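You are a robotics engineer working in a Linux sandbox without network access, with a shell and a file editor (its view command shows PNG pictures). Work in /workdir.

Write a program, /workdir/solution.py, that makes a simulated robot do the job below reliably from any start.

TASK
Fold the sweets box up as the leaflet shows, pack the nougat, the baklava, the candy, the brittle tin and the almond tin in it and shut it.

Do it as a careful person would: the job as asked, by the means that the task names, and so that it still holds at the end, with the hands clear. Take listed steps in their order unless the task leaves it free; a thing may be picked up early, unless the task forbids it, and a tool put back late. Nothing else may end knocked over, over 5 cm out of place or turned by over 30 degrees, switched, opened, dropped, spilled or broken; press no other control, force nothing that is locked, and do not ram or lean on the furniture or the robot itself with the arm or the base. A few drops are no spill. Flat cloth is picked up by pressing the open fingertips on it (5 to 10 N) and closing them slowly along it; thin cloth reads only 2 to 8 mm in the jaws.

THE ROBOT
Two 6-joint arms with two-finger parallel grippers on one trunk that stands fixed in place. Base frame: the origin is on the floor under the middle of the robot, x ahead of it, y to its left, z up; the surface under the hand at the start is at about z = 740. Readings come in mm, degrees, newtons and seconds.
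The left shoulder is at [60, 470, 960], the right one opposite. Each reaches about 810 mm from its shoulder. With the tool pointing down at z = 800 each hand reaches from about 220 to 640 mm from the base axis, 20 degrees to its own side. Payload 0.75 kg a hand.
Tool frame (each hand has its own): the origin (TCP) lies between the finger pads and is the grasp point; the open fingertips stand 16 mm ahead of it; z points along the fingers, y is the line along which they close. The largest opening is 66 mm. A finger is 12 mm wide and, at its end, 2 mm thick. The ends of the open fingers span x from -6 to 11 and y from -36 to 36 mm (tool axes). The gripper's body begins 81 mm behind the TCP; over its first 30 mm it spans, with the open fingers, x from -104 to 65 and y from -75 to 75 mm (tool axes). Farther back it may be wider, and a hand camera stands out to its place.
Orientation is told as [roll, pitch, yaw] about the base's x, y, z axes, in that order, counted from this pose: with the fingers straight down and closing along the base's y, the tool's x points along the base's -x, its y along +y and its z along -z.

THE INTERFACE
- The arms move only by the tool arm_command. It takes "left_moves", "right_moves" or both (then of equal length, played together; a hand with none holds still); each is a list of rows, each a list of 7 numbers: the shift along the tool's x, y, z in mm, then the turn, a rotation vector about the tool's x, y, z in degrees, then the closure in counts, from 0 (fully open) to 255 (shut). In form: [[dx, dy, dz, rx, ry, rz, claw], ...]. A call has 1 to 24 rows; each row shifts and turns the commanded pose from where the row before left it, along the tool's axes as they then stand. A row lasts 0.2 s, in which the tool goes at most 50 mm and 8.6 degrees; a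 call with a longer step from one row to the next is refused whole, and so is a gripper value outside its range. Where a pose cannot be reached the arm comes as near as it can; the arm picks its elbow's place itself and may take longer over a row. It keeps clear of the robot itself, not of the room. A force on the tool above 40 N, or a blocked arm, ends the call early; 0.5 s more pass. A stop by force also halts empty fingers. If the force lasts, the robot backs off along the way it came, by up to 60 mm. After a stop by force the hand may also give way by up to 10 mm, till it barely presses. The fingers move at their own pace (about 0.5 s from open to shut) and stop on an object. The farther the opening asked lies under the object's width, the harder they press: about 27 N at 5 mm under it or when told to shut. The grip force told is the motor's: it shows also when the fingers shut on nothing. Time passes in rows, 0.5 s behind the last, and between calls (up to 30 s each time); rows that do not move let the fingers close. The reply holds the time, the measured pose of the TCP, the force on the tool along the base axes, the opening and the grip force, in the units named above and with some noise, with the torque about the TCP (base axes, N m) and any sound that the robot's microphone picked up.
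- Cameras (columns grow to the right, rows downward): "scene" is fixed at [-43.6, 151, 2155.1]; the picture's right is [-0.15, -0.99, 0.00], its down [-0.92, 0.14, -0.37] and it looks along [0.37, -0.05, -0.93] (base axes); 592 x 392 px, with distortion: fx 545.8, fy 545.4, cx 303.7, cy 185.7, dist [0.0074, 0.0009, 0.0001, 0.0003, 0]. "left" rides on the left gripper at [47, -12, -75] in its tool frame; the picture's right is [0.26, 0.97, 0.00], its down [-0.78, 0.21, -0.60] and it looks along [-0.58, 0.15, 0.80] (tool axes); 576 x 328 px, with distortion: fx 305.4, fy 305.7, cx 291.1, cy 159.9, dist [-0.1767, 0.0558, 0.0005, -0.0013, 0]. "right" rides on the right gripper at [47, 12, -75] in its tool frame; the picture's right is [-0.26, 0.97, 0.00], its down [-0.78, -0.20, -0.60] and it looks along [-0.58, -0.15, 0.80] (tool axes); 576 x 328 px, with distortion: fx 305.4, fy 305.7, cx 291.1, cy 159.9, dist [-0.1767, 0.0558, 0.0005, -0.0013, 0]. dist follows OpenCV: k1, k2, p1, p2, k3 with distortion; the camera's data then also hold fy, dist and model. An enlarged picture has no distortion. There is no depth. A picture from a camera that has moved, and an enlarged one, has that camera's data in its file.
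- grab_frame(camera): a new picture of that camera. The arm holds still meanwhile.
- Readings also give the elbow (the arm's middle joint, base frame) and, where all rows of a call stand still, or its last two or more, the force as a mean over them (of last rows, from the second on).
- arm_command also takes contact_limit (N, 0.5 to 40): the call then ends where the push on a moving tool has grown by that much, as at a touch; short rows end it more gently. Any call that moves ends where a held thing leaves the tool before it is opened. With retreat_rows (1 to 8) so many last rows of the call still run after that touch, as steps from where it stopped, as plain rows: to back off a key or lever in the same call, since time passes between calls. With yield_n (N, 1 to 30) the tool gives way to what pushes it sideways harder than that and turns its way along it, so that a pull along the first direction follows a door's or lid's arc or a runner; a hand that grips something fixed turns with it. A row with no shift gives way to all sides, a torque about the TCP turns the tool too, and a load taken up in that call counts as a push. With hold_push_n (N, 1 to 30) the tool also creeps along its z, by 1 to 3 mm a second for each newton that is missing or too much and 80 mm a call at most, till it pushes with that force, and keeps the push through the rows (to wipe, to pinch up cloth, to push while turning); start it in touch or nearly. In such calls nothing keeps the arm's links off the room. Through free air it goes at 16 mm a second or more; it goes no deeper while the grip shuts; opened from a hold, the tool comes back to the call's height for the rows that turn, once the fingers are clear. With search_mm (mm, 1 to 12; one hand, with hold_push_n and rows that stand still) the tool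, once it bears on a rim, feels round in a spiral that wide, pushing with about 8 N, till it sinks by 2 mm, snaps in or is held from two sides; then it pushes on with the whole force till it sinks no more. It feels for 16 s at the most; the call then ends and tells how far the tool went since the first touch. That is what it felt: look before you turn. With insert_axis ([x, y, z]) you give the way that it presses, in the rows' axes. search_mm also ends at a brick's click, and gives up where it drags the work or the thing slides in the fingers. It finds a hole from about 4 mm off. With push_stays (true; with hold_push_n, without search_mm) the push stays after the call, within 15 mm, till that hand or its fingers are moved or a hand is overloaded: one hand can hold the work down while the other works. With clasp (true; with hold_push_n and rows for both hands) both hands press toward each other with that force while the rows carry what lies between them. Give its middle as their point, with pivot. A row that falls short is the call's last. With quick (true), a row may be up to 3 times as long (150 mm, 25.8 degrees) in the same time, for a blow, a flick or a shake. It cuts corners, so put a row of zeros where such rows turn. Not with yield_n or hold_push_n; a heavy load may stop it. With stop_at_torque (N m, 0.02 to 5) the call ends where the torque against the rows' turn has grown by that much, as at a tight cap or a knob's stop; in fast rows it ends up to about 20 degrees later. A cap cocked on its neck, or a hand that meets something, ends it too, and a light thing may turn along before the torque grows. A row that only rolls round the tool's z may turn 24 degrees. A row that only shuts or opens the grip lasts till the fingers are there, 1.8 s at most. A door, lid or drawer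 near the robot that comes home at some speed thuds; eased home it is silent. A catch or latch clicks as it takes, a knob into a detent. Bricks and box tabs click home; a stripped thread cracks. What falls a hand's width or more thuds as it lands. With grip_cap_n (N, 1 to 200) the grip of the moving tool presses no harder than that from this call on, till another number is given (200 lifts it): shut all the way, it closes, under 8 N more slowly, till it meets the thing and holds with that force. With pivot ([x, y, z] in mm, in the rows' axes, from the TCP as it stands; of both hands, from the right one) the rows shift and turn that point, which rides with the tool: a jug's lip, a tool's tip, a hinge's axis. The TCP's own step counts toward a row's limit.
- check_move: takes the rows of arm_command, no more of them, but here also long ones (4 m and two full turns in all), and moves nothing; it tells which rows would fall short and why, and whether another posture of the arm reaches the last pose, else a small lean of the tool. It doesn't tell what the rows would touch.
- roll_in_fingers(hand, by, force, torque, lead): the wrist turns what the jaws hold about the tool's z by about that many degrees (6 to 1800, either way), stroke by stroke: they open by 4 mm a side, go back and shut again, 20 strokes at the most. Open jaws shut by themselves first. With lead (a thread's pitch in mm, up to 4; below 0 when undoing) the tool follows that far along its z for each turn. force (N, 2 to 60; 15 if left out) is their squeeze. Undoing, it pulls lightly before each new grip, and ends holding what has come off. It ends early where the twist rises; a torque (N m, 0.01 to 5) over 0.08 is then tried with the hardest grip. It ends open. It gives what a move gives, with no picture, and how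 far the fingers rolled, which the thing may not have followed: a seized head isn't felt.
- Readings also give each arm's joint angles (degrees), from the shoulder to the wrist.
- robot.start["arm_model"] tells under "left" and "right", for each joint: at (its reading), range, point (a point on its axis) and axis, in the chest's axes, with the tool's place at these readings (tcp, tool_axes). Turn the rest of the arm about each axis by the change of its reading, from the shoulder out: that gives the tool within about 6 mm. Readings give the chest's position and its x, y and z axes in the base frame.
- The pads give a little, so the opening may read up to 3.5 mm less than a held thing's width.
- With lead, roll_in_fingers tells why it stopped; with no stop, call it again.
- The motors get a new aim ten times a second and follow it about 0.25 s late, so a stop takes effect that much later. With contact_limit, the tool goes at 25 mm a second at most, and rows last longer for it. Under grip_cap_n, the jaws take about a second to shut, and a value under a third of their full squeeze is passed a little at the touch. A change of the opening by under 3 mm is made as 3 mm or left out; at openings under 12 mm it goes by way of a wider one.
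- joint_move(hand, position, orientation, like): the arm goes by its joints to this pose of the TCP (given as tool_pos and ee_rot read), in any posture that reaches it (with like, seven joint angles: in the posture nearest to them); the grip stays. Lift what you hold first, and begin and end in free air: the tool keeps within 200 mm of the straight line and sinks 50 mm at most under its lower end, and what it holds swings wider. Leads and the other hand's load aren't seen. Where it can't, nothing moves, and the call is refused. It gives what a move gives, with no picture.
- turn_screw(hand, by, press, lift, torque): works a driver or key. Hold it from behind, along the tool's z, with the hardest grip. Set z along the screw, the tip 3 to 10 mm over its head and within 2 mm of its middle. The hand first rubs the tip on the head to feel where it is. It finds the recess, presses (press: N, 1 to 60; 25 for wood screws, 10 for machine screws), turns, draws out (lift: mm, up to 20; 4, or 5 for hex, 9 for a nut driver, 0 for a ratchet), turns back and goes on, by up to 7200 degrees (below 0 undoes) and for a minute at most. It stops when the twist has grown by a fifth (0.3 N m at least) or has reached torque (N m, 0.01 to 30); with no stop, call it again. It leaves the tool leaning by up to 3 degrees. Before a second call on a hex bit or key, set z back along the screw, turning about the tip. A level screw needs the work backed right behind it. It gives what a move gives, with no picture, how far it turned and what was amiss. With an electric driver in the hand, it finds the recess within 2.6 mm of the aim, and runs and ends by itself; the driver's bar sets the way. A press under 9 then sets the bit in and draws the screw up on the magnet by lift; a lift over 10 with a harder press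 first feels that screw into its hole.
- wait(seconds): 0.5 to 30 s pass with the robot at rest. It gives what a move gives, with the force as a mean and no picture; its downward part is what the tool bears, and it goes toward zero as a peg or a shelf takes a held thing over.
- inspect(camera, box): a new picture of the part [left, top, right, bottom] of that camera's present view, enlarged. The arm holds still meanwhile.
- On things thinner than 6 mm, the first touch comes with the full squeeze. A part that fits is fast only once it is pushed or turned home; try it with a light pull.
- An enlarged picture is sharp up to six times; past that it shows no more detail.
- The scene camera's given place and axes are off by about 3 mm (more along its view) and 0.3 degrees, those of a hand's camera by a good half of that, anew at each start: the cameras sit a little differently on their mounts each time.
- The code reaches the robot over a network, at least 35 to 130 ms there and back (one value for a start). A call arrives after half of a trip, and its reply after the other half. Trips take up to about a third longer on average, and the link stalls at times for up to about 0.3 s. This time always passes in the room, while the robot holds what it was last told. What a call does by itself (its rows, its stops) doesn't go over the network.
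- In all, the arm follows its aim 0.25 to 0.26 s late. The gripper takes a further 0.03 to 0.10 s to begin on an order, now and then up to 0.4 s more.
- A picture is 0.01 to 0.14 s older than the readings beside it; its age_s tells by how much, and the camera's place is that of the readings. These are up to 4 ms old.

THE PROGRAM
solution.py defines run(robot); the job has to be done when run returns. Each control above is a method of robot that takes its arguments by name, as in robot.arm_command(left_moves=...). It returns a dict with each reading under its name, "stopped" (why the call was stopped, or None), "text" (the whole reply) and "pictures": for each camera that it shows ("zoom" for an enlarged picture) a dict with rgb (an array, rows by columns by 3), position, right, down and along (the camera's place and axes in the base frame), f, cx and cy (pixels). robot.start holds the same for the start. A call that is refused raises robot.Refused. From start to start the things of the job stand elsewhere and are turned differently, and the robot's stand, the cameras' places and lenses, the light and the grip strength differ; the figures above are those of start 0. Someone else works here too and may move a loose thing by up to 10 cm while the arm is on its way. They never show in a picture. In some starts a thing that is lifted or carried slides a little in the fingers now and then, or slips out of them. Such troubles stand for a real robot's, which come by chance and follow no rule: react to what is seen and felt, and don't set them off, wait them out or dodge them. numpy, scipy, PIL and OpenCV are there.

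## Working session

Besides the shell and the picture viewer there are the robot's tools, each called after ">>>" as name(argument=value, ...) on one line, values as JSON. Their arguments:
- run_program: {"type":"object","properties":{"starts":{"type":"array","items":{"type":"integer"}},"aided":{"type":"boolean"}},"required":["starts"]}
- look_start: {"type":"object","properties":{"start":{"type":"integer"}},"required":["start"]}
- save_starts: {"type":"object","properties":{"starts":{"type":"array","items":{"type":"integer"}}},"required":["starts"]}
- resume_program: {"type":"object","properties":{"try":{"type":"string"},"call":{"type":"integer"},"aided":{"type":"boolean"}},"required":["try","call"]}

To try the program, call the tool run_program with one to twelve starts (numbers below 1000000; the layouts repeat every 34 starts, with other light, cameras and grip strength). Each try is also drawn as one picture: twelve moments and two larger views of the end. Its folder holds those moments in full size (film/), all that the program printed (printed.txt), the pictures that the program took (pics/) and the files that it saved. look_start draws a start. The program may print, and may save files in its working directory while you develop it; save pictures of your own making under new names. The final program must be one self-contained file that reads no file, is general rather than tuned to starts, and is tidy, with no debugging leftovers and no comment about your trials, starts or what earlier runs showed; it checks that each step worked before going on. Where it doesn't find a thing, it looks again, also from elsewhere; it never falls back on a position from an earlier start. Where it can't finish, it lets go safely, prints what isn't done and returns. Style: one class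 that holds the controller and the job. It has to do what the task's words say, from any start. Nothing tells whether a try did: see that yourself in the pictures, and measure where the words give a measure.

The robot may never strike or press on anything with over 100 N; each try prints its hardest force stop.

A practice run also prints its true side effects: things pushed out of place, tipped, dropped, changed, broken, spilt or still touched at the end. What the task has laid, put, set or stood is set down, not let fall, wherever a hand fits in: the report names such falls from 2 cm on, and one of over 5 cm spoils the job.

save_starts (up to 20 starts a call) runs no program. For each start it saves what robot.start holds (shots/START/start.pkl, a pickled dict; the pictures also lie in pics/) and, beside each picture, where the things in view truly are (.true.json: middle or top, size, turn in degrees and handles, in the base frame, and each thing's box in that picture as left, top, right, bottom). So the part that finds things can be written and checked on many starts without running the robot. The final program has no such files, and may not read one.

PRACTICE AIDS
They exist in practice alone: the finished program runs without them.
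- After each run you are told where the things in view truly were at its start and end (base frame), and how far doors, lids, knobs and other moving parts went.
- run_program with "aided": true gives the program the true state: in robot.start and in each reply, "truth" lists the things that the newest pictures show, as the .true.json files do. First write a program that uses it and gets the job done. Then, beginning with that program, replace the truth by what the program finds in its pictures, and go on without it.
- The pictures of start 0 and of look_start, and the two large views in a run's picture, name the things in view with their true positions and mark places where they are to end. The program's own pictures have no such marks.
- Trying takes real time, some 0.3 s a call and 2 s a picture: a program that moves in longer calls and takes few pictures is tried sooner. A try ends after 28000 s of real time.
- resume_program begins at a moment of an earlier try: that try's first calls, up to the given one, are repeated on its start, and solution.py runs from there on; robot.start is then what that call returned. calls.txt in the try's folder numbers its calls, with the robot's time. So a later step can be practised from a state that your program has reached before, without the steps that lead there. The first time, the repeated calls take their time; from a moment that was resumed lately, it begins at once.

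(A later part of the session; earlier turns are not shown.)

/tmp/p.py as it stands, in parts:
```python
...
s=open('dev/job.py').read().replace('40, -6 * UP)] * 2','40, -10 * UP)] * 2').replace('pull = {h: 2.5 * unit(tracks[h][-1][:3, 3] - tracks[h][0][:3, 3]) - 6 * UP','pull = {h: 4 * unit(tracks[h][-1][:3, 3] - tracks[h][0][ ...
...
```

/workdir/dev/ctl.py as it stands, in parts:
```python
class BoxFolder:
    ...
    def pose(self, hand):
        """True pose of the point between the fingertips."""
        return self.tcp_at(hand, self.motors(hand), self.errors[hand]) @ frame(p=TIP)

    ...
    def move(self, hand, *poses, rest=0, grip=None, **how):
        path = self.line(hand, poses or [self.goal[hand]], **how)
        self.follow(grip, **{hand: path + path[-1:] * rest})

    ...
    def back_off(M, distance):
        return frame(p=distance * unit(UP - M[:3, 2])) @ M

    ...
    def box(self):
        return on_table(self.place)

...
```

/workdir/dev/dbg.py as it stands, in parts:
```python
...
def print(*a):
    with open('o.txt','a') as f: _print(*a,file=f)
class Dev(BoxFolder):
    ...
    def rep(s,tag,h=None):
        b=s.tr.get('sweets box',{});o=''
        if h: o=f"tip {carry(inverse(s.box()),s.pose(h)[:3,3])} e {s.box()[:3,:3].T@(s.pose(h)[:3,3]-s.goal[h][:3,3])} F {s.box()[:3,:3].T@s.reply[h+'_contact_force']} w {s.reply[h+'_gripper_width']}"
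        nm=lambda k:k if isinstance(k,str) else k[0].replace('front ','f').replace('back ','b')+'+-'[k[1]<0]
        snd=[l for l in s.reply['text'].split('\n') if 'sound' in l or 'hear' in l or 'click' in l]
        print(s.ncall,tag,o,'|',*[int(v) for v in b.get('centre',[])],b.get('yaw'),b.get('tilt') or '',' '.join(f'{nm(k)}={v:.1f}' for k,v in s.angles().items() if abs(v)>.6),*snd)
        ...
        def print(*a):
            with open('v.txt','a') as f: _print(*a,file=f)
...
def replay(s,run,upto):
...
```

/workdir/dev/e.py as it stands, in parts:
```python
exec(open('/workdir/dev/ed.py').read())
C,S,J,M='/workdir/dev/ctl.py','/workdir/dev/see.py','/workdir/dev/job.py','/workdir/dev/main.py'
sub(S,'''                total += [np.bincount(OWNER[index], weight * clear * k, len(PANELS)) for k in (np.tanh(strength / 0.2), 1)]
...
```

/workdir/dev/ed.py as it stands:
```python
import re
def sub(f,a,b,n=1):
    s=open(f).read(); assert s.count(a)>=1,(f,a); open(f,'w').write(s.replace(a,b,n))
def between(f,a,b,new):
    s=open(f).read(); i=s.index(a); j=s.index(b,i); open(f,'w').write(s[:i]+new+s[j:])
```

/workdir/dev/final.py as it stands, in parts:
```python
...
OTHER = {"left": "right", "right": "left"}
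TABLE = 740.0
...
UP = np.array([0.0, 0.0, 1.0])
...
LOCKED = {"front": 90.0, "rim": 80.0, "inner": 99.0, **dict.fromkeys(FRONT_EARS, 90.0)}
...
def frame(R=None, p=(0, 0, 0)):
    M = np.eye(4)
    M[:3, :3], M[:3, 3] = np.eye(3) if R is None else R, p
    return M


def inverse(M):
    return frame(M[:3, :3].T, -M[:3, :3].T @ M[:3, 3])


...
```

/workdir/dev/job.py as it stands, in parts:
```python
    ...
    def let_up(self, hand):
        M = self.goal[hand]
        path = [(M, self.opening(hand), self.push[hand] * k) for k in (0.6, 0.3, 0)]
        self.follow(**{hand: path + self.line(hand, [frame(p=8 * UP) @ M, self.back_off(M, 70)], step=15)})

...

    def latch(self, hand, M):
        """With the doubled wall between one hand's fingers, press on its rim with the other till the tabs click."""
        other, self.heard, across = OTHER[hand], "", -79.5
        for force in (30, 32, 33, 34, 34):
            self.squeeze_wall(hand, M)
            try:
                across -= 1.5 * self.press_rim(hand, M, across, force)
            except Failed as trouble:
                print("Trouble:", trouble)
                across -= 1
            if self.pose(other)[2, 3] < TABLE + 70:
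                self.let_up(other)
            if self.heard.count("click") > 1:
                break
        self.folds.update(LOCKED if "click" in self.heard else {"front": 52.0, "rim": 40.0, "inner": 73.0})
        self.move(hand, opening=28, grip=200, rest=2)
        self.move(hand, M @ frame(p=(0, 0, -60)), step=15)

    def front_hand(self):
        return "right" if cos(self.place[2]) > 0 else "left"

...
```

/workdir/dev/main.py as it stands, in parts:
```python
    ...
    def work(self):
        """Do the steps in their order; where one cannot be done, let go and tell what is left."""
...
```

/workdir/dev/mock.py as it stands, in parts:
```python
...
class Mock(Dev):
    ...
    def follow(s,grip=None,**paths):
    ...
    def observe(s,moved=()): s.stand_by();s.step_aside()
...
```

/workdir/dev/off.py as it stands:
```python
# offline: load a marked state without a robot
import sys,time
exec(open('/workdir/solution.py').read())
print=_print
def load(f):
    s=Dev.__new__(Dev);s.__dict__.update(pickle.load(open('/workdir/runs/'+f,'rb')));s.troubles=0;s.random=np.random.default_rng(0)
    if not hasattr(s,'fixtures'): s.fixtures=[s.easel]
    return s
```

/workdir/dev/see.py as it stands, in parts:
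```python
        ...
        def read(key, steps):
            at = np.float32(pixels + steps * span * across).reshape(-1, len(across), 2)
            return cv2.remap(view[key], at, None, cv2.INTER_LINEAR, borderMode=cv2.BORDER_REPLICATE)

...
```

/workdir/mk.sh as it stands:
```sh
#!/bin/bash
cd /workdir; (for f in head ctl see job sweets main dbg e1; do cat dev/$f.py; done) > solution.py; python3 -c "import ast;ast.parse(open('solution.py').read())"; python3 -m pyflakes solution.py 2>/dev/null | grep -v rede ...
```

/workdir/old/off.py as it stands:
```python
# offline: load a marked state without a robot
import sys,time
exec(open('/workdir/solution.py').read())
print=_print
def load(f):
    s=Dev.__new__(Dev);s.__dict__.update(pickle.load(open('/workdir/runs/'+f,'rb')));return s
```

```bash
cd /workdir; cat > dev/e1.py <<'E'
STATE='061_start71/ears.pkl';FIRST=0
def exp(s):
    replay(s,'061_start71',368)
    hand,other='right','left';s.push[other]=np.array([0,0,-24.,0]);s.push[hand]=np.zeros(3)
    P=s.goal[other]
    s.move(hand,s.pose(hand),opening=0,grip=25,rest=3)
    s.follow(**{other:[(P,0,s.push[other]*k) for k in (0.6,0.3,0)],hand:[(s.goal[hand],0,-k*UP) for k in (5,10,15)]});s.rep('eased',other);s.rep('   holder',hand)
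    for d in (3,6,10,15,20,30):
        s.move(other,frame(p=d*UP)@P,step=3);s.rep(f'up {d}',other);s.rep('   holder',hand)
E
./mk.sh
```

```text
(no output)
```

>>> resume_program(try="061_start71", call=368, aided=true)

```text
start 71: the program ran to its end; ended at 648 s after 8 calls; force stops 0; side effects: gift box front is still touched; gift box inner is still touched; picture: runs/063_start71/film.png
truly, at the start (base frame, mm): sweets box middle [423.0, -103.0, 741.0], turned 21.0 degrees; nougat middle [331.0, 434.0, 750.0], turned 170.0 degrees; sweets box inside top [422.0, -101.0, 743.0], turned 21.0 degrees; baklava middle [628.0, 374.0, 750.0], turned 176.0 degrees; candy middle [586.0, 287.0, 750.0], turned -53.0 degrees; brittle tin middle [580.0, -418.0, 750.0], turned 142.0 degrees; almond tin middle [492.0, -411.0, 750.0], turned 4.0 degrees; sweets box lid flap middle [311.0, 189.0, 741.0], turned to 0.0 degrees (shut 90.0, open 0.0); sweets box left side middle [321.0, -142.0, 741.0], turned to 0.0 degrees (shut 90.0, open 0.0); sweets box right lid wing middle [438.0, 135.0, 741.0], turned to 0.0 degrees (shut 90.0, open 0.0); sweets box left front ear middle [360.0, -244.0, 741.0], turned to -0.0 degrees (shut 90.0, open 0.0); sweets box front wall middle [462.0, -205.0, 741.0], turned to -0.0 degrees (shut 90.0, open 0.0); sweets box lid middle [347.0, 96.0, 741.0], turned to -0.0 degrees (shut 90.0, open 0.0); sweets box wall top middle [472.0, -231.0, 741.0], turned to -0.0 degrees (shut 90.0, open 0.0); sweets box inner wall middle [482.0, -258.0, 741.0], turned to -0.0 degrees (shut 90.0, open 0.0); sweets box left back ear middle [282.0, -40.0, 741.0], turned to 0.0 degrees (shut 90.0, open 0.0)
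truly, at the end (base frame, mm): sweets box middle [409.0, -68.0, 742.0], turned 2.0 degrees; nougat middle [331.0, 434.0, 750.0], turned 170.0 degrees; baklava middle [628.0, 374.0, 750.0], turned 176.0 degrees; brittle tin middle [580.0, -418.0, 750.0], turned 142.0 degrees; almond tin middle [492.0, -411.0, 750.0], turned 4.0 degrees; sweets box inner wall middle [412.0, -146.0, 767.0], turned to 93.8 degrees (shut 90.0, open 0.0); sweets box front wall middle [412.0, -153.0, 767.0], turned to 89.8 degrees (shut 90.0, open 0.0); sweets box wall top middle [412.0, -149.0, 792.0], turned to 86.7 degrees (shut 90.0, open 0.0); sweets box left front ear middle [357.0, -151.0, 767.0], turned to 89.6 degrees (shut 90.0, open 0.0); sweets box right side middle [494.0, -66.0, 767.0], turned to 89.1 degrees (shut 90.0, open 0.0); sweets box left side middle [325.0, -71.0, 767.0], turned to 89.1 degrees (shut 90.0, open 0.0); sweets box left back ear middle [321.0, 37.0, 767.0], turned to -1.0 degrees (shut 90.0, open 0.0); sweets box back wall middle [406.0, 41.0, 742.0], turned to -0.2 degrees (shut 90.0, open 0.0); sweets box right back ear middle [490.0, 43.0, 767.0], turned to -0.9 degrees (shut 90.0, open 0.0); sweets box lid middle [402.0, 145.0, 742.0], turned to -0.0 degrees (shut 90.0, open 0.0); sweets box left lid wing middle [303.0, 145.0, 742.0], turned to 0.3 degrees (shut 90.0, open 0.0)
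truly, parts that move: sweets box lid flap turns from 90 (shut) to 0 (open) degrees: 0 at the start, 0 to 0 on the way, 0 at the end; sweets box left side turns from 90 (shut) to 0 (open) degrees: 0 at the start, 0 to 89.1 on the way, 89.1 at the end; sweets box right lid wing turns from 90 (shut) to 0 (open) degrees: 0 at the start, 0 to 0.4 on the way, 0.4 at the end; sweets box left front ear turns from 90 (shut) to 0 (open) degrees: -0 at the start, -0 to 89.9 on the way, 89.6 at the end; sweets box front wall turns from 90 (shut) to 0 (open) degrees: -0 at the start, -0 to 90.4 on the way, 89.8 at the end; sweets box lid turns from 90 (shut) to 0 (open) degrees: -0 at the start, -0 to -0 on the way, -0 at the end; sweets box wall top turns from 90 (shut) to 0 (open) degrees: -0 at the start, -0 to 86.7 on the way, 86.7 at the end; sweets box inner wall turns from 90 (shut) to 0 (open) degrees: -0 at the start, -0 to 96.9 on the way, 93.8 at the end
```

```bash
cd /workdir; cut -c1-220 runs/063_start71/o.txt
```

```text
370 eased tip [-46.3 -75.1  52.6] e [ 4.6  4.  -3.1] F [-0.8  4.6 -0.1] w 0.0 | 410 -68 742 2.0  inner=93.8 front=90.0 rim=86.7 fear-=89.6 side-=89.1 side+=89.1 bear-=-1.0 back=-0.8 bear+=-0.9
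370    holder tip [ 23.7 -82.4  23.1] e [-0.1 -0.6 -0. ] F [-1.2 -0.2 12. ] w 8.3 | 410 -68 742 2.0  inner=93.8 front=90.0 rim=86.7 fear-=89.6 side-=89.1 side+=89.1 bear-=-1.0 back=-0.8 bear+=-0.9
371 up 3 tip [-46.8 -75.2  52.6] e [ 4.1  3.9 -6.1] F [ 0.9 -1.  -0.8] w 0.0 | 409 -68 742 2.0  inner=93.8 front=89.9 rim=86.7 fear-=89.6 side-=89.1 side+=89.1 bear-=-1.0 back=-0.8 bear+=-0.9
371    holder tip [ 23.7 -82.5  23.2] e [-0.1 -0.7  0.1] F [-0.5 -0.4 12.6] w 8.3 | 409 -68 742 2.0  inner=93.8 front=89.9 rim=86.7 fear-=89.6 side-=89.1 side+=89.1 bear-=-1.0 back=-0.8 bear+=-0.9
372 up 6 tip [-48.3 -74.6  52.9] e [ 2.6  4.5 -8.8] F [ 2.5 -5.3 -5. ] w 0.0 | 409 -68 742 2.0  inner=93.8 front=89.9 rim=86.7 fear-=89.6 side-=89.1 side+=89.1 bear-=-1.0 back=-0.7 bear+=-0.9
372    holder tip [ 23.7 -82.7  23.1] e [-0.2 -0.8  0.1] F [-1.1 -0.7 12.4] w 8.3 | 409 -68 742 2.0  inner=93.8 front=89.9 rim=86.7 fear-=89.6 side-=89.1 side+=89.1 bear-=-1.0 back=-0.7 bear+=-0.9
373 up 10 tip [-51.5 -78.1  61.9] e [-0.6  1.  -3.8] F [ 1.5 -5.8 -2.7] w 0.0 | 409 -69 742 2.0  inner=93.8 front=89.8 rim=86.7 fear-=89.6 side-=89.1 side+=89.1 bear-=-1.0 bear+=-0.9
373    holder tip [ 23.7 -82.7  23.1] e [-0.2 -0.8  0.1] F [-1.3 -0.8 13.2] w 8.3 | 409 -69 742 2.0  inner=93.8 front=89.8 rim=86.7 fear-=89.6 side-=89.1 side+=89.1 bear-=-1.0 bear+=-0.9
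374 up 15 tip [-51.4 -78.2  67. ] e [-0.4  0.8 -3.7] F [ 1.2 -4.4 -2.3] w 0.0 | 409 -68 742 2.0  inner=93.8 front=89.8 rim=86.7 fear-=89.6 side-=89.1 side+=89.1 bear-=-1.0 bear+=-0.9
374    holder tip [ 23.7 -82.7  23.1] e [-0.2 -0.8  0.1] F [-1.3 -1.5 13.6] w 8.3 | 409 -68 742 2.0  inner=93.8 front=89.8 rim=86.7 fear-=89.6 side-=89.1 side+=89.1 bear-=-1.0 bear+=-0.9
375 up 20 tip [-51.3 -78.1  70.8] e [-0.4  0.9 -4.9] F [ 0.1 -2.7 -2.3] w 0.0 | 409 -68 742 2.0  inner=93.8 front=89.8 rim=86.7 fear-=89.6 side-=89.1 side+=89.1 bear-=-1.0 bear+=-0.9
375    holder tip [ 23.7 -82.7  23.1] e [-0.2 -0.8  0.1] F [-0.7 -0.7 14.1] w 8.3 | 409 -68 742 2.0  inner=93.8 front=89.8 rim=86.7 fear-=89.6 side-=89.1 side+=89.1 bear-=-1.0 bear+=-0.9
376 up 30 tip [-50.7 -79.4  84.7] e [ 0.3 -0.4 -1. ] F [ 1.4 -4.2 -2.5] w 0.0 | 409 -68 742 2.0  inner=93.8 front=89.8 rim=86.7 fear-=89.6 side+=89.1 side-=89.1 bear-=-1.0 bear+=-0.9
376    holder tip [ 23.7 -82.6  23.1] e [-0.2 -0.7  0.1] F [-0.5 -0.8 13.5] w 8.3 | 409 -68 742 2.0  inner=93.8 front=89.8 rim=86.7 fear-=89.6 side+=89.1 side-=89.1 bear-=-1.0 bear+=-0.9
MARK end call 376 t 648.0 real 15
```

```bash
cd /workdir; cat > dev/e1.py <<'E'
STATE='061_start71/ears.pkl';FIRST=0
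def exp(s):
    replay(s,'061_start71',368)
    hand,other='right','left';s.push[other]=np.array([0,0,-24.,0]);s.push[hand]=np.zeros(3)
    P=s.goal[other]
    s.follow(**{other:[(P,0,s.push[other]*k) for k in (0.6,0.3,0)]});s.rep('eased',other)
    s.move(hand,s.pose(hand),opening=0,grip=20,rest=3);s.rep('gripped',other)
    s.follow(**{hand:[(s.goal[hand],0,-k*UP) for k in (5,10,15)]});s.rep('held',other);s.rep('   holder',hand)
    for d in (3,6,10,15,20,30):
        s.move(other,frame(p=d*UP)@P,step=3);s.rep(f'up {d}',other);s.rep('   holder',hand)
E
./mk.sh
```

```text
(no output)
```

>>> resume_program(try="061_start71", call=368, aided=true)

```text
start 71: the program ran to its end; ended at 650 s after 9 calls; force stops 0; side effects: gift box front is still touched; gift box inner is still touched; picture: runs/064_start71/film.png
truly, at the start (base frame, mm): sweets box middle [423.0, -103.0, 741.0], turned 21.0 degrees; nougat middle [331.0, 434.0, 750.0], turned 170.0 degrees; sweets box inside top [422.0, -101.0, 743.0], turned 21.0 degrees; baklava middle [628.0, 374.0, 750.0], turned 176.0 degrees; candy middle [586.0, 287.0, 750.0], turned -53.0 degrees; brittle tin middle [580.0, -418.0, 750.0], turned 142.0 degrees; almond tin middle [492.0, -411.0, 750.0], turned 4.0 degrees; sweets box lid flap middle [311.0, 189.0, 741.0], turned to 0.0 degrees (shut 90.0, open 0.0); sweets box left side middle [321.0, -142.0, 741.0], turned to 0.0 degrees (shut 90.0, open 0.0); sweets box right lid wing middle [438.0, 135.0, 741.0], turned to 0.0 degrees (shut 90.0, open 0.0); sweets box left front ear middle [360.0, -244.0, 741.0], turned to -0.0 degrees (shut 90.0, open 0.0); sweets box front wall middle [462.0, -205.0, 741.0], turned to -0.0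 degrees (shut 90.0, open 0.0); sweets box lid middle [347.0, 96.0, 741.0], turned to -0.0 degrees (shut 90.0, open 0.0); sweets box wall top middle [472.0, -231.0, 741.0], turned to -0.0 degrees (shut 90.0, open 0.0); sweets box inner wall middle [482.0, -258.0, 741.0], turned to -0.0 degrees (shut 90.0, open 0.0); sweets box left back ear middle [282.0, -40.0, 741.0], turned to 0.0 degrees (shut 90.0, open 0.0)
truly, at the end (base frame, mm): sweets box middle [410.0, -69.0, 741.0], turned 2.0 degrees; nougat middle [331.0, 434.0, 750.0], turned 170.0 degrees; baklava middle [628.0, 374.0, 750.0], turned 176.0 degrees; brittle tin middle [580.0, -418.0, 750.0], turned 142.0 degrees; almond tin middle [492.0, -411.0, 750.0], turned 4.0 degrees; sweets box inner wall middle [412.0, -146.0, 767.0], turned to 90.9 degrees (shut 90.0, open 0.0); sweets box front wall middle [412.0, -153.0, 767.0], turned to 90.0 degrees (shut 90.0, open 0.0); sweets box wall top middle [412.0, -149.0, 792.0], turned to 89.7 degrees (shut 90.0, open 0.0); sweets box left front ear middle [357.0, -151.0, 767.0], turned to 89.6 degrees (shut 90.0, open 0.0); sweets box left side middle [326.0, -71.0, 767.0], turned to 89.2 degrees (shut 90.0, open 0.0); sweets box right side middle [494.0, -66.0, 767.0], turned to 89.2 degrees (shut 90.0, open 0.0); sweets box left back ear middle [322.0, 38.0, 766.0], turned to -1.0 degrees (shut 90.0, open 0.0); sweets box back wall middle [407.0, 41.0, 742.0], turned to -0.0 degrees (shut 90.0, open 0.0); sweets box right back ear middle [492.0, 42.0, 766.0], turned to -0.9 degrees (shut 90.0, open 0.0); sweets box lid middle [404.0, 145.0, 742.0], turned to -0.0 degrees (shut 90.0, open 0.0); sweets box left lid wing middle [305.0, 145.0, 742.0], turned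 to 0.3 degrees (shut 90.0, open 0.0)
truly, parts that move: sweets box lid flap turns from 90 (shut) to 0 (open) degrees: 0 at the start, 0 to 0 on the way, 0 at the end; sweets box left side turns from 90 (shut) to 0 (open) degrees: 0 at the start, 0 to 89.2 on the way, 89.2 at the end; sweets box right lid wing turns from 90 (shut) to 0 (open) degrees: 0 at the start, 0 to 0.4 on the way, 0.4 at the end; sweets box left front ear turns from 90 (shut) to 0 (open) degrees: -0 at the start, -0 to 89.9 on the way, 89.6 at the end; sweets box front wall turns from 90 (shut) to 0 (open) degrees: -0 at the start, -0 to 90.4 on the way, 90 at the end; sweets box lid turns from 90 (shut) to 0 (open) degrees: -0 at the start, -0 to -0 on the way, -0 at the end; sweets box wall top turns from 90 (shut) to 0 (open) degrees: -0 at the start, -0 to 89.7 on the way, 89.7 at the end; sweets box inner wall turns from 90 (shut) to 0 (open) degrees: -0 at the start, -0 to 96.9 on the way, 90.9 at the end
```

```bash
cd /workdir; cut -c1-160 runs/064_start71/o.txt
```

```text
369 eased tip [-50.9 -77.9  52.2] e [ 0.1  1.2 -3.5] F [-0.7  0.9  0. ] w 0.0 | 410 -69 742 2.0  inner=90.9 front=90.0 rim=89.7 fear-=89.6 side-=89.2 side+=89.2
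370 gripped tip [-50.9 -78.   52.2] e [ 0.1  1.1 -3.5] F [-0.1  1.8 -0.7] w 0.0 | 410 -69 742 2.0  inner=90.9 front=90.0 rim=89.7 fear-=89.6 side-=89.2 side+=89
371 held tip [-50.9 -78.   52.1] e [ 0.1  1.1 -3.6] F [ 0.3  0.1 -1. ] w 0.0 | 410 -69 741 2.0  inner=90.9 front=90.0 rim=89.7 fear-=89.6 side-=89.2 side+=89.2 
371    holder tip [ 24.1 -83.4  22.5] e [ 0.  -0.2  0.1] F [-0.5 -0.6 13.2] w 8.6 | 410 -69 741 2.0  inner=90.9 front=90.0 rim=89.7 fear-=89.6 side-=89.2 side+=
372 up 3 tip [-51.  -77.9  52.2] e [-0.   1.2 -6.5] F [ 3.  -7.3 -5.2] w 0.0 | 410 -69 741 2.0  inner=90.9 front=90.0 rim=89.7 fear-=89.6 side-=89.2 side+=89.2 
372    holder tip [ 24.  -83.4  22.5] e [-0.  -0.2  0.1] F [-1.   0.  13.9] w 8.6 | 410 -69 741 2.0  inner=90.9 front=90.0 rim=89.7 fear-=89.6 side-=89.2 side+=
373 up 6 tip [-51.  -77.8  52.3] e [-0.   1.3 -9.4] F [  3.4 -10.3  -4.9] w 0.0 | 410 -69 741 2.0  inner=90.9 front=90.0 rim=89.7 fear-=89.6 side-=89.2 side+=89
373    holder tip [ 24.  -83.3  22.5] e [-0.  -0.1  0.1] F [-0.9 -0.4 13.5] w 8.6 | 410 -69 741 2.0  inner=90.9 front=90.0 rim=89.7 fear-=89.6 side-=89.2 side+=
374 up 10 tip [-50.7 -79.5  63.8] e [ 0.2 -0.4 -1.8] F [ 1.6 -5.4 -1.7] w 0.0 | 410 -69 741 2.0  inner=90.9 front=90.0 rim=89.7 fear-=89.6 side-=89.2 side+=89.2
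374    holder tip [ 23.9 -83.2  22.5] e [-0.1  0.   0.1] F [-0.1 -1.1 13. ] w 8.6 | 410 -69 741 2.0  inner=90.9 front=90.0 rim=89.7 fear-=89.6 side-=89.2 side+=
375 up 15 tip [-50.4 -78.1  68.2] e [ 0.6  0.9 -2.5] F [ 0.9 -2.4 -2.4] w 0.0 | 410 -69 741 2.0  inner=90.9 front=90.0 rim=89.7 fear-=89.6 side-=89.2 side+=89.2
375    holder tip [ 23.9 -83.2  22.4] e [-0.1  0.   0. ] F [-0.6 -1.8 12.5] w 8.6 | 410 -69 741 2.0  inner=90.9 front=90.0 rim=89.7 fear-=89.6 side-=89.2 side+=
376 up 20 tip [-50.7 -77.3  70.2] e [ 0.3  1.7 -5.5] F [ 0.4 -0.7 -2.8] w 0.0 | 410 -69 741 2.0  inner=90.9 front=90.0 rim=89.7 fear-=89.6 side-=89.2 side+=89.2
376    holder tip [ 23.9 -83.2  22.4] e [-0.1  0.   0. ] F [-0.1 -1.2 12.7] w 8.6 | 410 -69 741 2.0  inner=90.9 front=90.0 rim=89.7 fear-=89.6 side-=89.2 side+=
377 up 30 tip [-50.8 -78.8  82.4] e [ 0.1  0.2 -3.3] F [-0.2 -1.8 -1.9] w 0.0 | 410 -69 741 2.0  inner=90.9 front=90.0 rim=89.7 fear-=89.6 side-=89.2 side+=89.2
377    holder tip [ 23.9 -83.2  22.4] e [-0.1  0.   0. ] F [-0.9 -0.2 13. ] w 8.6 | 410 -69 741 2.0  inner=90.9 front=90.0 rim=89.7 fear-=89.6 side-=89.2 side+=
MARK end call 377 t 649.5 real 15
```

```bash
cd /workdir; cat > /tmp/p.py <<'E'
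exec(open('/workdir/dev/ed.py').read())
J='/workdir/dev/job.py'
sub(J,'''    def latch(self, hand, M):''','''    def leave_rim(self, hand):
        """Take the other hand off the rim while this one holds the wall down, since a fingertip may stick there."""
        other = OTHER[hand]
        self.follow(**{other: [(self.goal[other], 0, self.push[other] * k) for k in (0.6, 0.3, 0)]})
        self.move(hand, self.pose(hand), opening=0, grip=18, rest=3)
        self.follow(**{hand: [(self.goal[hand], 0, -k * UP) for k in (5, 10, 14)]})
        self.move(other, frame(p=16 * UP) @ self.goal[other], step=3)
        self.rep('left', other)
        self.move(other, self.back_off(self.goal[other], 55), step=15)
        self.follow(**{hand: [(self.goal[hand], 0, -k * UP) for k in (8, 4, 0)]})

    def latch(self, hand, M):''')
sub(J,'''            if self.pose(other)[2, 3] < TABLE + 70:
                self.let_up(other)
''','''            if self.pose(other)[2, 3] < TABLE + 70:
                self.leave_rim(hand)
''')
E
python3 /tmp/p.py; cat > dev/e1.py <<'E'
STATE='061_start71/ears.pkl';FIRST=4
def exp(s):
    replay(s,'061_start71',368)
    hand,other='right','left';s.push[other]=np.array([0,0,-24.,0]);s.push[hand]=np.zeros(3);M=s.goal[hand]
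    s.leave_rim(hand);s.rep('done',hand);s.folds.update(LOCKED)
    s.move(hand, opening=28, grip=200, rest=2)
    s.move(hand, M @ frame(p=(0, 0, -60)), step=15)
    s.observe(['front'])
    s.work()
E
./mk.sh
```

```text
(no output)
```

>>> resume_program(try="061_start71", call=368, aided=true)

```text
start 71: the program ran to its end; ended at 1790 s after 599 calls; force stops 0; side effects: none; picture: runs/065_start71/film.png
truly, at the start (base frame, mm): sweets box middle [423.0, -103.0, 741.0], turned 21.0 degrees; nougat middle [331.0, 434.0, 750.0], turned 170.0 degrees; sweets box inside top [422.0, -101.0, 743.0], turned 21.0 degrees; baklava middle [628.0, 374.0, 750.0], turned 176.0 degrees; candy middle [586.0, 287.0, 750.0], turned -53.0 degrees; brittle tin middle [580.0, -418.0, 750.0], turned 142.0 degrees; almond tin middle [492.0, -411.0, 750.0], turned 4.0 degrees; sweets box lid flap middle [311.0, 189.0, 741.0], turned to 0.0 degrees (shut 90.0, open 0.0); sweets box left side middle [321.0, -142.0, 741.0], turned to 0.0 degrees (shut 90.0, open 0.0); sweets box right lid wing middle [438.0, 135.0, 741.0], turned to 0.0 degrees (shut 90.0, open 0.0); sweets box left front ear middle [360.0, -244.0, 741.0], turned to -0.0 degrees (shut 90.0, open 0.0); sweets box front wall middle [462.0, -205.0, 741.0], turned to -0.0 degrees (shut 90.0, open 0.0); sweets box lid middle [347.0, 96.0, 741.0], turned to -0.0 degrees (shut 90.0, open 0.0); sweets box wall top middle [472.0, -231.0, 741.0], turned to -0.0 degrees (shut 90.0, open 0.0); sweets box inner wall middle [482.0, -258.0, 741.0], turned to -0.0 degrees (shut 90.0, open 0.0); sweets box left back ear middle [282.0, -40.0, 741.0], turned to 0.0 degrees (shut 90.0, open 0.0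)
truly, at the end (base frame, mm): sweets box middle [397.0, -11.0, 741.0], turned 2.0 degrees; nougat middle [344.0, 14.0, 753.0], turned 92.0 degrees; sweets box inside top [397.0, -10.0, 743.0], turned 2.0 degrees; baklava middle [390.0, 15.0, 753.0], turned -88.0 degrees; candy middle [441.0, 16.0, 753.0], turned -89.0 degrees; brittle tin middle [362.0, -55.0, 753.0], turned -127.0 degrees; almond tin middle [428.0, -48.0, 753.0], turned 84.0 degrees; sweets box wall top middle [400.0, -92.0, 792.0], turned to 77.2 degrees (shut 90.0, open 0.0); sweets box front wall middle [400.0, -96.0, 767.0], turned to 89.6 degrees (shut 90.0, open 0.0); sweets box inner wall middle [400.0, -88.0, 768.0], turned to 101.8 degrees (shut 90.0, open 0.0); sweets box lid middle [397.0, -6.0, 788.0], turned to 92.7 degrees (shut 90.0, open 0.0); sweets box right side middle [481.0, -8.0, 767.0], turned to 89.5 degrees (shut 90.0, open 0.0); sweets box right back ear middle [450.0, 72.0, 767.0], turned to 89.6 degrees (shut 90.0, open 0.0); sweets box right lid wing middle [477.0, -5.0, 769.0], turned to 87.9 degrees (shut 90.0, open 0.0); sweets box back wall middle [394.0, 73.0, 767.0], turned to 89.7 degrees (shut 90.0, open 0.0); sweets box left lid wing middle [317.0, -11.0, 769.0], turned to 89.0 degrees (shut 90.0, open 0.0)
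truly, parts that move: sweets box lid flap turns from 90 (shut) to 0 (open) degrees: 0 at the start, 0 to 139.7 on the way, 87.5 at the end; sweets box left side turns from 90 (shut) to 0 (open) degrees: 0 at the start, 0 to 89.5 on the way, 89.5 at the end; sweets box right lid wing turns from 90 (shut) to 0 (open) degrees: 0 at the start, 0 to 148.8 on the way, 87.9 at the end; sweets box left front ear turns from 90 (shut) to 0 (open) degrees: -0 at the start, -0 to 90.2 on the way, 89.6 at the end; sweets box front wall turns from 90 (shut) to 0 (open) degrees: -0 at the start, -0 to 90.5 on the way, 89.6 at the end; sweets box lid turns from 90 (shut) to 0 (open) degrees: -0 at the start, -0.1 to 92.7 on the way, 92.7 at the end; sweets box wall top turns from 90 (shut) to 0 (open) degrees: -0 at the start, -0 to 89.7 on the way, 77.2 at the end; sweets box inner wall turns from 90 (shut) to 0 (open) degrees: -0 at the start, -0 to 102.7 on the way, 101.8 at the end
```

```bash
cd /workdir; cut -c1-180 runs/065_start71/o.txt | head -8;  cut -c1-180 runs/065_start71/o.txt | tail -8; grep -c Trouble runs/065_start71/o.txt
```

```text
372 left tip [-50.8 -77.6  65.5] e [ 0.2  1.5 -6.1] F [ 1.4 -2.8 -2.1] w 0.0 | 410 -69 741 1.0  inner=90.8 front=90.0 rim=89.7 fear-=89.6 side-=89.2 side+=89.2 bear-=-1.0 bear+=-0.
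374 done tip [ 23.6 -83.8  22.4] e [-0.5 -0.6 -0. ] F [-0.1 -1.1 -0.8] w 8.6 | 410 -70 742 1.0  inner=90.8 front=90.0 rim=89.7 fear-=89.6 side+=89.2 side-=89.2 bear-=-1.0 bear+=-0.
  share 0.63
385 SEE [408.  -67.    1.8] err [-1.8  3.   0.3] front=88(89) rim=80(88) inner=99(91) side+=88(89) side-=83(89)
plan right back ear 10.5 [10.5 -9.2] left [ 0.1 -0.2 -1. ] [18.  0.] [  0.  -80.   53.5] [ 0.  0. -1.] 0
409 got 143 off 5.2 gain 0.58 tip [59.4 35.6 18.2] e [3.6 0.4 4.7] F [-5.5  6.5  1.1] w 18.4 | 410 -70 742 2.0  rim=88.3 bear+=144.4 inner=91.1 front=89.4 side+=89.2 fear-=89.6 sid
410 dwelt tip [60.2 34.7 18.2] e [ 4.3 -0.5  4.7] F [-3.   2.5  0.5] w 18.4 | 410 -70 742 1.0  rim=88.5 bear+=145.4 inner=91.1 front=89.5 side+=89.2 fear-=89.6 side-=89.2 bear-=-0.
  share 0.61
953 horn 171.0 tip [-0.8 -9.6 70. ] e [-0.8  0.2  1.8] F [-3.8  8.1 10.5] w 0.0 | 397 -12 741 2.0  rim=77.2 flap=132.1 lid=78.9 inner=101.8 front=89.6 wing-=89.1 wing+=88.0 back=90
954 off tip [ -1.4 -10.   64.5] e [-1.4 -0.2 -3.7] F [-0.4  1.3  1.4] w 0.0 | 397 -11 741 2.0  lid=83.3 rim=77.2 flap=94.8 wing-=89.1 wing+=88.0 inner=101.8 back=90.0 side-=88.9 si
956 down tip [-1.9 -9.8 49.5] e [-1.9  1.4 -3.8] F [ 2.8 -2.9  4.6] w 0.0 | 397 -11 741 2.0  lid=92.1 rim=77.2 wing-=89.1 flap=88.2 inner=101.8 back=90.3 wing+=87.9 side-=89.4 side
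  share 0.58
967 SEE [394.8  -8.8   2.6] err [-2.1  2.4  0.5] rim=34(77) inner=131(102) back=87(90) fear+=83(90) side-=93(90) wing-=84(89)
MARK step7 call 967 t 1789.5 real 1314
The box is folded, packed and shut.
MARK end call 967 t 1789.5 real 1314
0
```

```bash
cd /workdir; cat > dev/t10.py <<'E'
import pickle,glob,sys
for run in sorted(glob.glob('/workdir/runs/06[015]_*')):
    L=pickle.load(open(f'{run}/log.pkl','rb'));seq=[];last=None;on=False
    for i,(c,k,r,goal,place,folds) in enumerate(L):
        on|='click' in str(r.get('heard')) or '065' in run
        T={t['name']:t for t in r.get('truth') or []};v=T.get('sweets box wall top',{}).get('now')
        if on and v is not None and (last is None or abs(v-last)>1.2): seq.append(f'{i+1-len(L)}:{v:.0f}');last=v
        if v is not None: fin=v
    print(run[14:],fin,' '.join(seq[-14:]))
E
python3 dev/t10.py
```

```text
060_start16 78.5 -634:80 -631:78 -612:80 -607:81 -596:82 -334:78
060_start17 80.5 -627:80 -624:78 -603:80 -593:81
060_start20 77.6 -631:80 -628:78 -604:80 -319:78
060_start21 76.1 -743:81 -741:82 -739:81 -324:76
060_start22 78.7 -633:80 -630:79 -595:80 -317:78
060_start45 79.7 -601:80 -599:82 -597:80
060_start48 78.7 -662:80 -659:78
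060_start49 78.3 -651:80 -648:78 -613:80 -378:78
060_start52 75.4 -686:80 -683:79 -308:75
060_start53 78.6 -742:83 -741:86 -740:88 -738:86 -441:79
061_start23 80.2 -631:81
061_start68 77.8 -644:79 -640:78
061_start69 78.5 -597:80 -596:84 -529:85 -521:86 -396:85 -317:78
061_start70 75.8 -637:82 -323:76
061_start71 71.6 -36:80 -34:84 -32:80 -28:75 -21:73 -3:72
061_start72 77.2 -626:80 -624:81 -622:80 -320:77
061_start73 73.8 -758:80 -755:78 -322:74
061_start74 76.2 -643:80 -640:78 -618:80 -359:77
061_start82 79.2 -621:80 -617:78 -580:79
061_start85 78.3 -624:80 -620:79
061_start86 77.1 -660:81 -657:79 -316:77
061_start89 78.9 -624:80 -621:79
065_start71 77.2 -598:90 -592:88 -318:76
```

View /workdir/runs/065_start71/film.png

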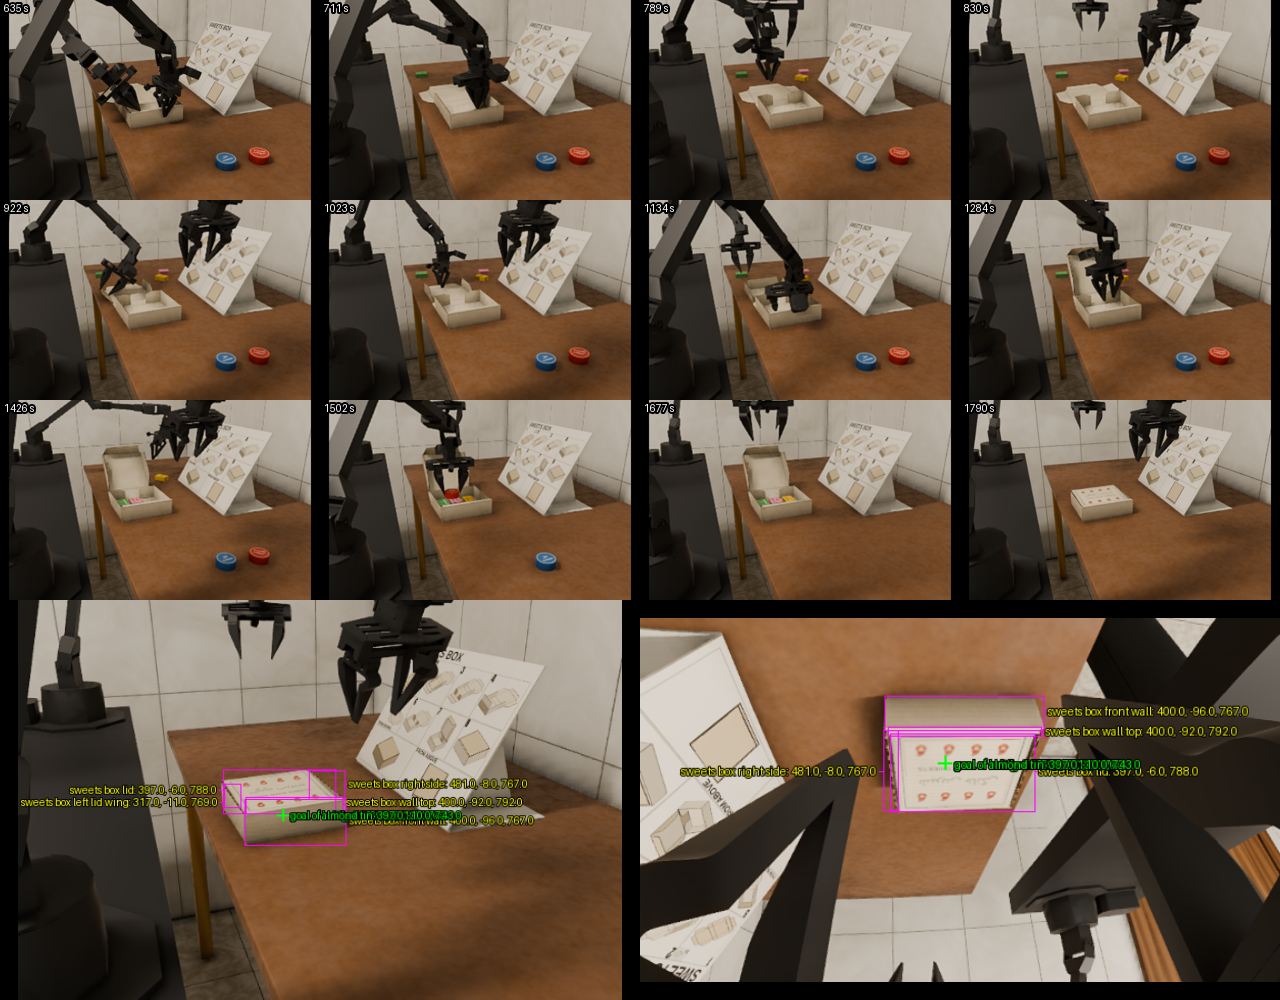

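```bash
cd /workdir; cat > dev/t11.py <<'E'
exec(open('/workdir/dev/off.py').read())
run,a,b=sys.argv[1],int(sys.argv[2]),int(sys.argv[3]);s=load(run+'/end.pkl');L=pickle.load(open(f'/workdir/runs/{run}/log.pkl','rb'))
f=lambda v:' '.join('%.1f'%x for x in v)
for i in range(a,b+1):
    c,k,r,goal,place,folds=L[i-1]
    if 'left_tool_pos' not in r or c in('grab_frame','inspect'): continue
    s.reply=r;s.place=place;o=f"{i} {c[:4]} {[x[0] for x in k if 'moves' in x]}";h=s.front_hand()
    M=inverse(s.box())@s.pose(h);o+=f" [{f(M[:3,3])}] z[{f(M[:3,2])}] x[{f(M[:3,0])}] F[{f(s.box()[:3,:3].T@r[h+'_contact_force'])}] w{r[h+'_gripper_width']:.0f}"
    T={t['name']:t for t in r.get('truth') or []}
    print(o,*[f"{n}={T['sweets box '+n]['now']}" for n in('front wall','wall top','inner wall','back wall','lid') if 'sweets box '+n in T])
E
python3 dev/t11.py 065_start71 -330 -305; echo; python3 dev/t11.py 061_start73 -330 -315; echo;  python3 dev/t11.py 060_start53 -448 -434
```

```text
-328 arm_ ['l'] [24.2 -263.7 231.7] z[-0.1 0.4 -0.9] x[0.3 -0.9 -0.4] F[-4.0 -0.1 -0.8] w66 wall top=87.8 back wall=-0.0 lid=0.0
-327 arm_ ['l'] [24.3 -263.7 231.7] z[-0.1 0.4 -0.9] x[0.3 -0.9 -0.4] F[-1.9 0.3 -0.4] w66 wall top=87.8 back wall=-0.0 lid=0.0
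-326 arm_ ['r'] [10.4 -32.1 102.5] z[0.0 0.4 -0.9] x[-0.4 0.8 0.4] F[-2.2 -2.2 0.7] w66 front wall=89.4 wall top=87.8 inner wall=91.4 lid=0.0
-325 arm_ ['r'] [-2.1 -3.0 64.8] z[0.0 0.4 -0.9] x[0.1 0.9 0.4] F[0.5 -0.5 0.8] w66 front wall=89.4 wall top=87.8 inner wall=91.4
-324 arm_ ['r'] [-1.3 11.7 8.4] z[0.0 0.4 -0.9] x[0.1 0.9 0.4] F[-3.0 -2.8 0.8] w66 front wall=89.4 wall top=87.8 inner wall=91.4
-323 arm_ ['r'] [0.2 14.3 10.1] z[0.0 0.4 -0.9] x[0.1 0.9 0.4] F[0.1 -0.4 -0.9] w66 front wall=89.4 wall top=87.8 inner wall=91.4
-322 arm_ ['r'] [1.3 14.0 6.3] z[0.0 0.4 -0.9] x[0.1 0.9 0.4] F[-1.8 -3.6 11.1] w66 front wall=89.4 wall top=87.8 inner wall=91.4
-321 arm_ ['r'] [1.2 13.9 6.4] z[0.0 0.4 -0.9] x[0.1 0.9 0.4] F[2.0 1.5 18.9] w66 front wall=89.4 wall top=87.8 inner wall=91.4
-320 arm_ ['l'] [1.2 13.9 6.4] z[0.0 0.4 -0.9] x[0.1 0.9 0.4] F[1.8 0.1 20.4] w66 front wall=89.4 wall top=87.8 inner wall=91.4 lid=-0.1
-319 arm_ ['l'] [1.2 13.8 6.4] z[0.0 0.4 -0.9] x[0.1 0.9 0.4] F[1.8 1.2 20.4] w66 front wall=89.4 wall top=87.8 inner wall=91.4 lid=-0.1
-318 arm_ ['l'] [0.7 13.7 6.2] z[0.0 0.4 -0.9] x[0.0 0.9 0.4] F[2.1 -0.1 21.9] w66 front wall=89.6 wall top=76.2 inner wall=102.7 back wall=63.0 lid=7.3
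-317 wait [] [0.7 13.6 6.1] z[0.0 0.4 -0.9] x[0.0 0.9 0.4] F[1.6 0.1 20.4] w66 front wall=89.6 wall top=76.2 inner wall=102.7 back wall=66.6 lid=3.3
-316 arm_ ['l'] [0.7 13.7 6.1] z[0.0 0.4 -0.9] x[0.0 0.9 0.4] F[1.2 -0.1 21.3] w66 front wall=89.6 wall top=76.2 inner wall=102.7 lid=8.8
-315 arm_ ['l'] [0.7 13.7 6.1] z[0.0 0.4 -0.9] x[0.0 0.9 0.4] F[1.2 0.8 20.6] w66 front wall=89.6 wall top=76.2 inner wall=102.7 lid=6.2
-314 arm_ ['l'] [0.7 13.7 6.1] z[0.0 0.4 -0.9] x[0.0 0.9 0.4] F[1.6 0.4 21.2] w66 front wall=89.6 wall top=76.2 inner wall=102.7
-313 arm_ ['r'] [-0.6 -0.1 72.2] z[0.0 0.4 -0.9] x[0.0 0.9 0.4] F[3.2 3.0 -2.1] w66 front wall=89.6 wall top=76.2 inner wall=102.7 lid=6.1
-312 arm_ ['r'] [-91.8 -149.2 273.6] z[0.0 0.1 -1.0] x[-0.4 -0.9 -0.1] F[2.3 2.1 0.9] w66 wall top=76.2 back wall=26.6 lid=6.1
-311 arm_ ['r'] [-90.7 -148.1 260.9] z[0.0 0.1 -1.0] x[-0.4 -0.9 -0.1] F[0.2 1.1 1.2] w66 wall top=76.2 back wall=26.6 lid=6.1
-310 arm_ ['l'] [-90.9 -148.3 259.9] z[0.0 0.1 -1.0] x[-0.4 -0.9 -0.1] F[0.1 0.3 0.0] w66 front wall=89.6 wall top=76.2 inner wall=102.7 lid=6.1
-309 arm_ ['l'] [-91.1 -148.4 259.8] z[0.0 0.1 -1.0] x[-0.4 -0.9 -0.1] F[-0.8 -0.2 1.4] w66 front wall=89.6 wall top=76.2 inner wall=102.7 lid=6.1
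-306 arm_ ['l', 'r'] [27.7 -265.8 230.9] z[-0.1 0.4 -0.9] x[0.3 -0.9 -0.4] F[-3.4 0.2 -0.5] w66 front wall=89.6 wall top=76.2 inner wall=102.7 back wall=26.6 lid=6.1

-330 arm_ ['r'] [-0.6 13.3 9.6] z[-0.1 0.2 -1.0] x[-0.3 0.9 0.3] F[-3.3 -2.9 1.0] w66 front wall=89.6 wall top=78.2 inner wall=100.8
-329 arm_ ['r'] [-1.6 13.4 9.3] z[-0.1 0.2 -1.0] x[-0.3 0.9 0.3] F[2.5 3.4 -1.1] w66 front wall=89.6 wall top=78.2 inner wall=100.8
-328 arm_ ['r'] [-2.5 13.6 9.4] z[-0.1 0.2 -1.0] x[-0.3 0.9 0.3] F[2.9 3.0 -1.8] w66 front wall=89.6 wall top=78.2 inner wall=100.8
-327 arm_ ['r'] [-1.6 14.1 4.5] z[-0.1 0.2 -1.0] x[-0.3 0.9 0.3] F[-1.1 -2.3 7.7] w66 front wall=89.6 wall top=78.2 inner wall=100.8
-326 arm_ ['r'] [-1.6 14.1 4.2] z[-0.1 0.2 -1.0] x[-0.3 0.9 0.3] F[1.0 1.9 17.0] w66 front wall=89.6 wall top=78.2 inner wall=100.8
-325 arm_ ['r'] [-1.6 14.2 4.1] z[-0.1 0.2 -1.0] x[-0.3 0.9 0.3] F[3.0 2.9 22.9] w66 front wall=89.6 wall top=78.2 inner wall=100.8
-324 arm_ ['l'] [-1.6 14.1 4.1] z[-0.1 0.2 -1.0] x[-0.3 0.9 0.3] F[3.9 2.2 21.0] w66 front wall=89.6 wall top=78.2 inner wall=100.8 lid=-0.1
-323 arm_ ['l'] [-1.7 14.1 4.1] z[-0.1 0.2 -1.0] x[-0.3 0.9 0.3] F[2.3 2.0 19.0] w66 front wall=89.6 wall top=78.2 inner wall=100.8 lid=-1.2
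-322 arm_ ['l'] [-2.0 13.8 4.1] z[-0.1 0.2 -1.0] x[-0.3 0.9 0.3] F[0.8 2.5 21.6] w66 front wall=89.7 wall top=73.8 inner wall=105.0 back wall=64.4 lid=5.9
-321 wait [] [-2.2 13.6 4.1] z[-0.1 0.2 -1.0] x[-0.3 0.9 0.3] F[1.4 2.0 21.9] w66 front wall=89.7 wall top=73.8 inner wall=105.0 back wall=65.1 lid=5.4
-320 arm_ ['l'] [-2.1 13.6 4.1] z[-0.1 0.2 -1.0] x[-0.3 0.9 0.3] F[1.1 1.9 21.8] w66 front wall=89.7 wall top=73.8 inner wall=105.0 lid=9.4
-319 arm_ ['l'] [-2.3 13.5 3.8] z[-0.1 0.2 -1.0] x[-0.3 0.9 0.3] F[1.0 2.1 21.9] w66 front wall=89.7 wall top=73.8 inner wall=105.0 lid=6.1
-318 arm_ ['l'] [-2.3 13.5 3.8] z[-0.1 0.2 -1.0] x[-0.3 0.9 0.3] F[0.1 1.0 20.8] w66 front wall=89.7 wall top=73.8 inner wall=105.0 back wall=26.4
-317 arm_ ['r'] [1.2 6.3 73.5] z[-0.1 0.2 -1.0] x[-0.3 0.9 0.3] F[-0.5 0.1 -2.1] w66 front wall=89.7 wall top=73.8 inner wall=105.0
-316 arm_ ['r'] [-86.1 -149.6 274.4] z[0.0 0.1 -1.0] x[-0.4 -0.9 -0.1] F[2.6 2.4 1.5] w66 wall top=73.8 back wall=26.4 lid=6.1
-315 arm_ ['r'] [-86.4 -149.8 261.7] z[0.0 0.1 -1.0] x[-0.4 -0.9 -0.1] F[0.3 -0.8 1.2] w66 wall top=73.8 back wall=26.4 lid=6.1

-448 arm_ ['l'] [0.7 12.5 10.6] z[0.1 0.2 -1.0] x[0.3 0.9 0.3] F[2.1 -2.2 0.6] w66 front wall=89.4 wall top=85.8 inner wall=93.3
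-447 arm_ ['l'] [0.8 12.4 10.0] z[0.1 0.2 -1.0] x[0.3 0.9 0.3] F[1.0 -1.1 1.0] w66 front wall=89.4 wall top=85.8 inner wall=93.3
-446 arm_ ['l'] [1.7 13.6 9.5] z[0.1 0.2 -1.0] x[0.3 0.9 0.3] F[-0.5 -0.4 0.1] w66 front wall=89.4 wall top=85.8 inner wall=93.3
-445 arm_ ['l'] [1.2 14.1 4.1] z[0.1 0.2 -1.0] x[0.3 0.9 0.3] F[1.3 -1.0 8.1] w66 front wall=89.4 wall top=85.8 inner wall=93.3 back wall=0.0
-444 arm_ ['l'] [1.1 14.0 3.9] z[0.1 0.2 -1.0] x[0.3 0.9 0.3] F[-2.2 1.6 18.1] w66 front wall=89.4 wall top=85.8 inner wall=93.3 back wall=0.1
-443 arm_ ['r'] [1.1 13.9 3.9] z[0.1 0.2 -1.0] x[0.3 0.9 0.3] F[-1.0 1.7 19.6] w66 front wall=89.4 wall top=85.8 inner wall=93.3 lid=-0.1
-442 arm_ ['r'] [1.2 14.0 3.9] z[0.1 0.2 -1.0] x[0.3 0.9 0.3] F[-0.4 0.6 20.5] w66 front wall=89.4 wall top=85.8 inner wall=93.3 lid=-0.1
-441 arm_ ['r'] [1.3 13.8 3.9] z[0.1 0.2 -1.0] x[0.3 0.9 0.3] F[-0.9 1.4 20.4] w66 front wall=89.6 wall top=78.6 inner wall=100.4 back wall=63.7 lid=6.5
-440 wait [] [1.3 13.7 3.9] z[0.1 0.2 -1.0] x[0.3 0.9 0.3] F[-0.7 0.4 20.5] w66 front wall=89.6 wall top=78.6 inner wall=100.4 back wall=64.2 lid=6.3
-439 arm_ ['r'] [1.3 13.7 3.9] z[0.1 0.2 -1.0] x[0.3 0.9 0.3] F[-0.3 0.1 20.7] w66 front wall=89.6 wall top=78.6 inner wall=100.4 lid=6.0
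-438 arm_ ['r'] [1.3 13.7 3.8] z[0.1 0.2 -1.0] x[0.3 0.9 0.3] F[-0.7 0.6 20.7] w66 front wall=89.6 wall top=78.6 inner wall=100.4 lid=2.4
-437 arm_ ['r'] [1.4 13.7 3.8] z[0.1 0.2 -1.0] x[0.3 0.9 0.3] F[-0.5 -0.2 20.1] w66 front wall=89.6 wall top=78.6 inner wall=100.4 back wall=26.5
-436 arm_ ['l'] [0.5 4.9 70.3] z[0.1 0.2 -1.0] x[0.3 0.9 0.3] F[0.1 0.9 -2.7] w66 front wall=89.6 wall top=78.6 inner wall=100.4
-435 arm_ ['l'] [80.3 -151.4 271.9] z[-0.0 0.1 -1.0] x[0.3 -0.9 -0.1] F[-3.0 3.0 0.2] w66 wall top=78.6 back wall=26.5 lid=2.4
-434 arm_ ['l'] [80.4 -151.9 262.0] z[-0.0 0.1 -1.0] x[0.3 -0.9 -0.1] F[0.4 -0.3 0.9] w66 wall top=78.6 back wall=26.5 lid=2.4
```

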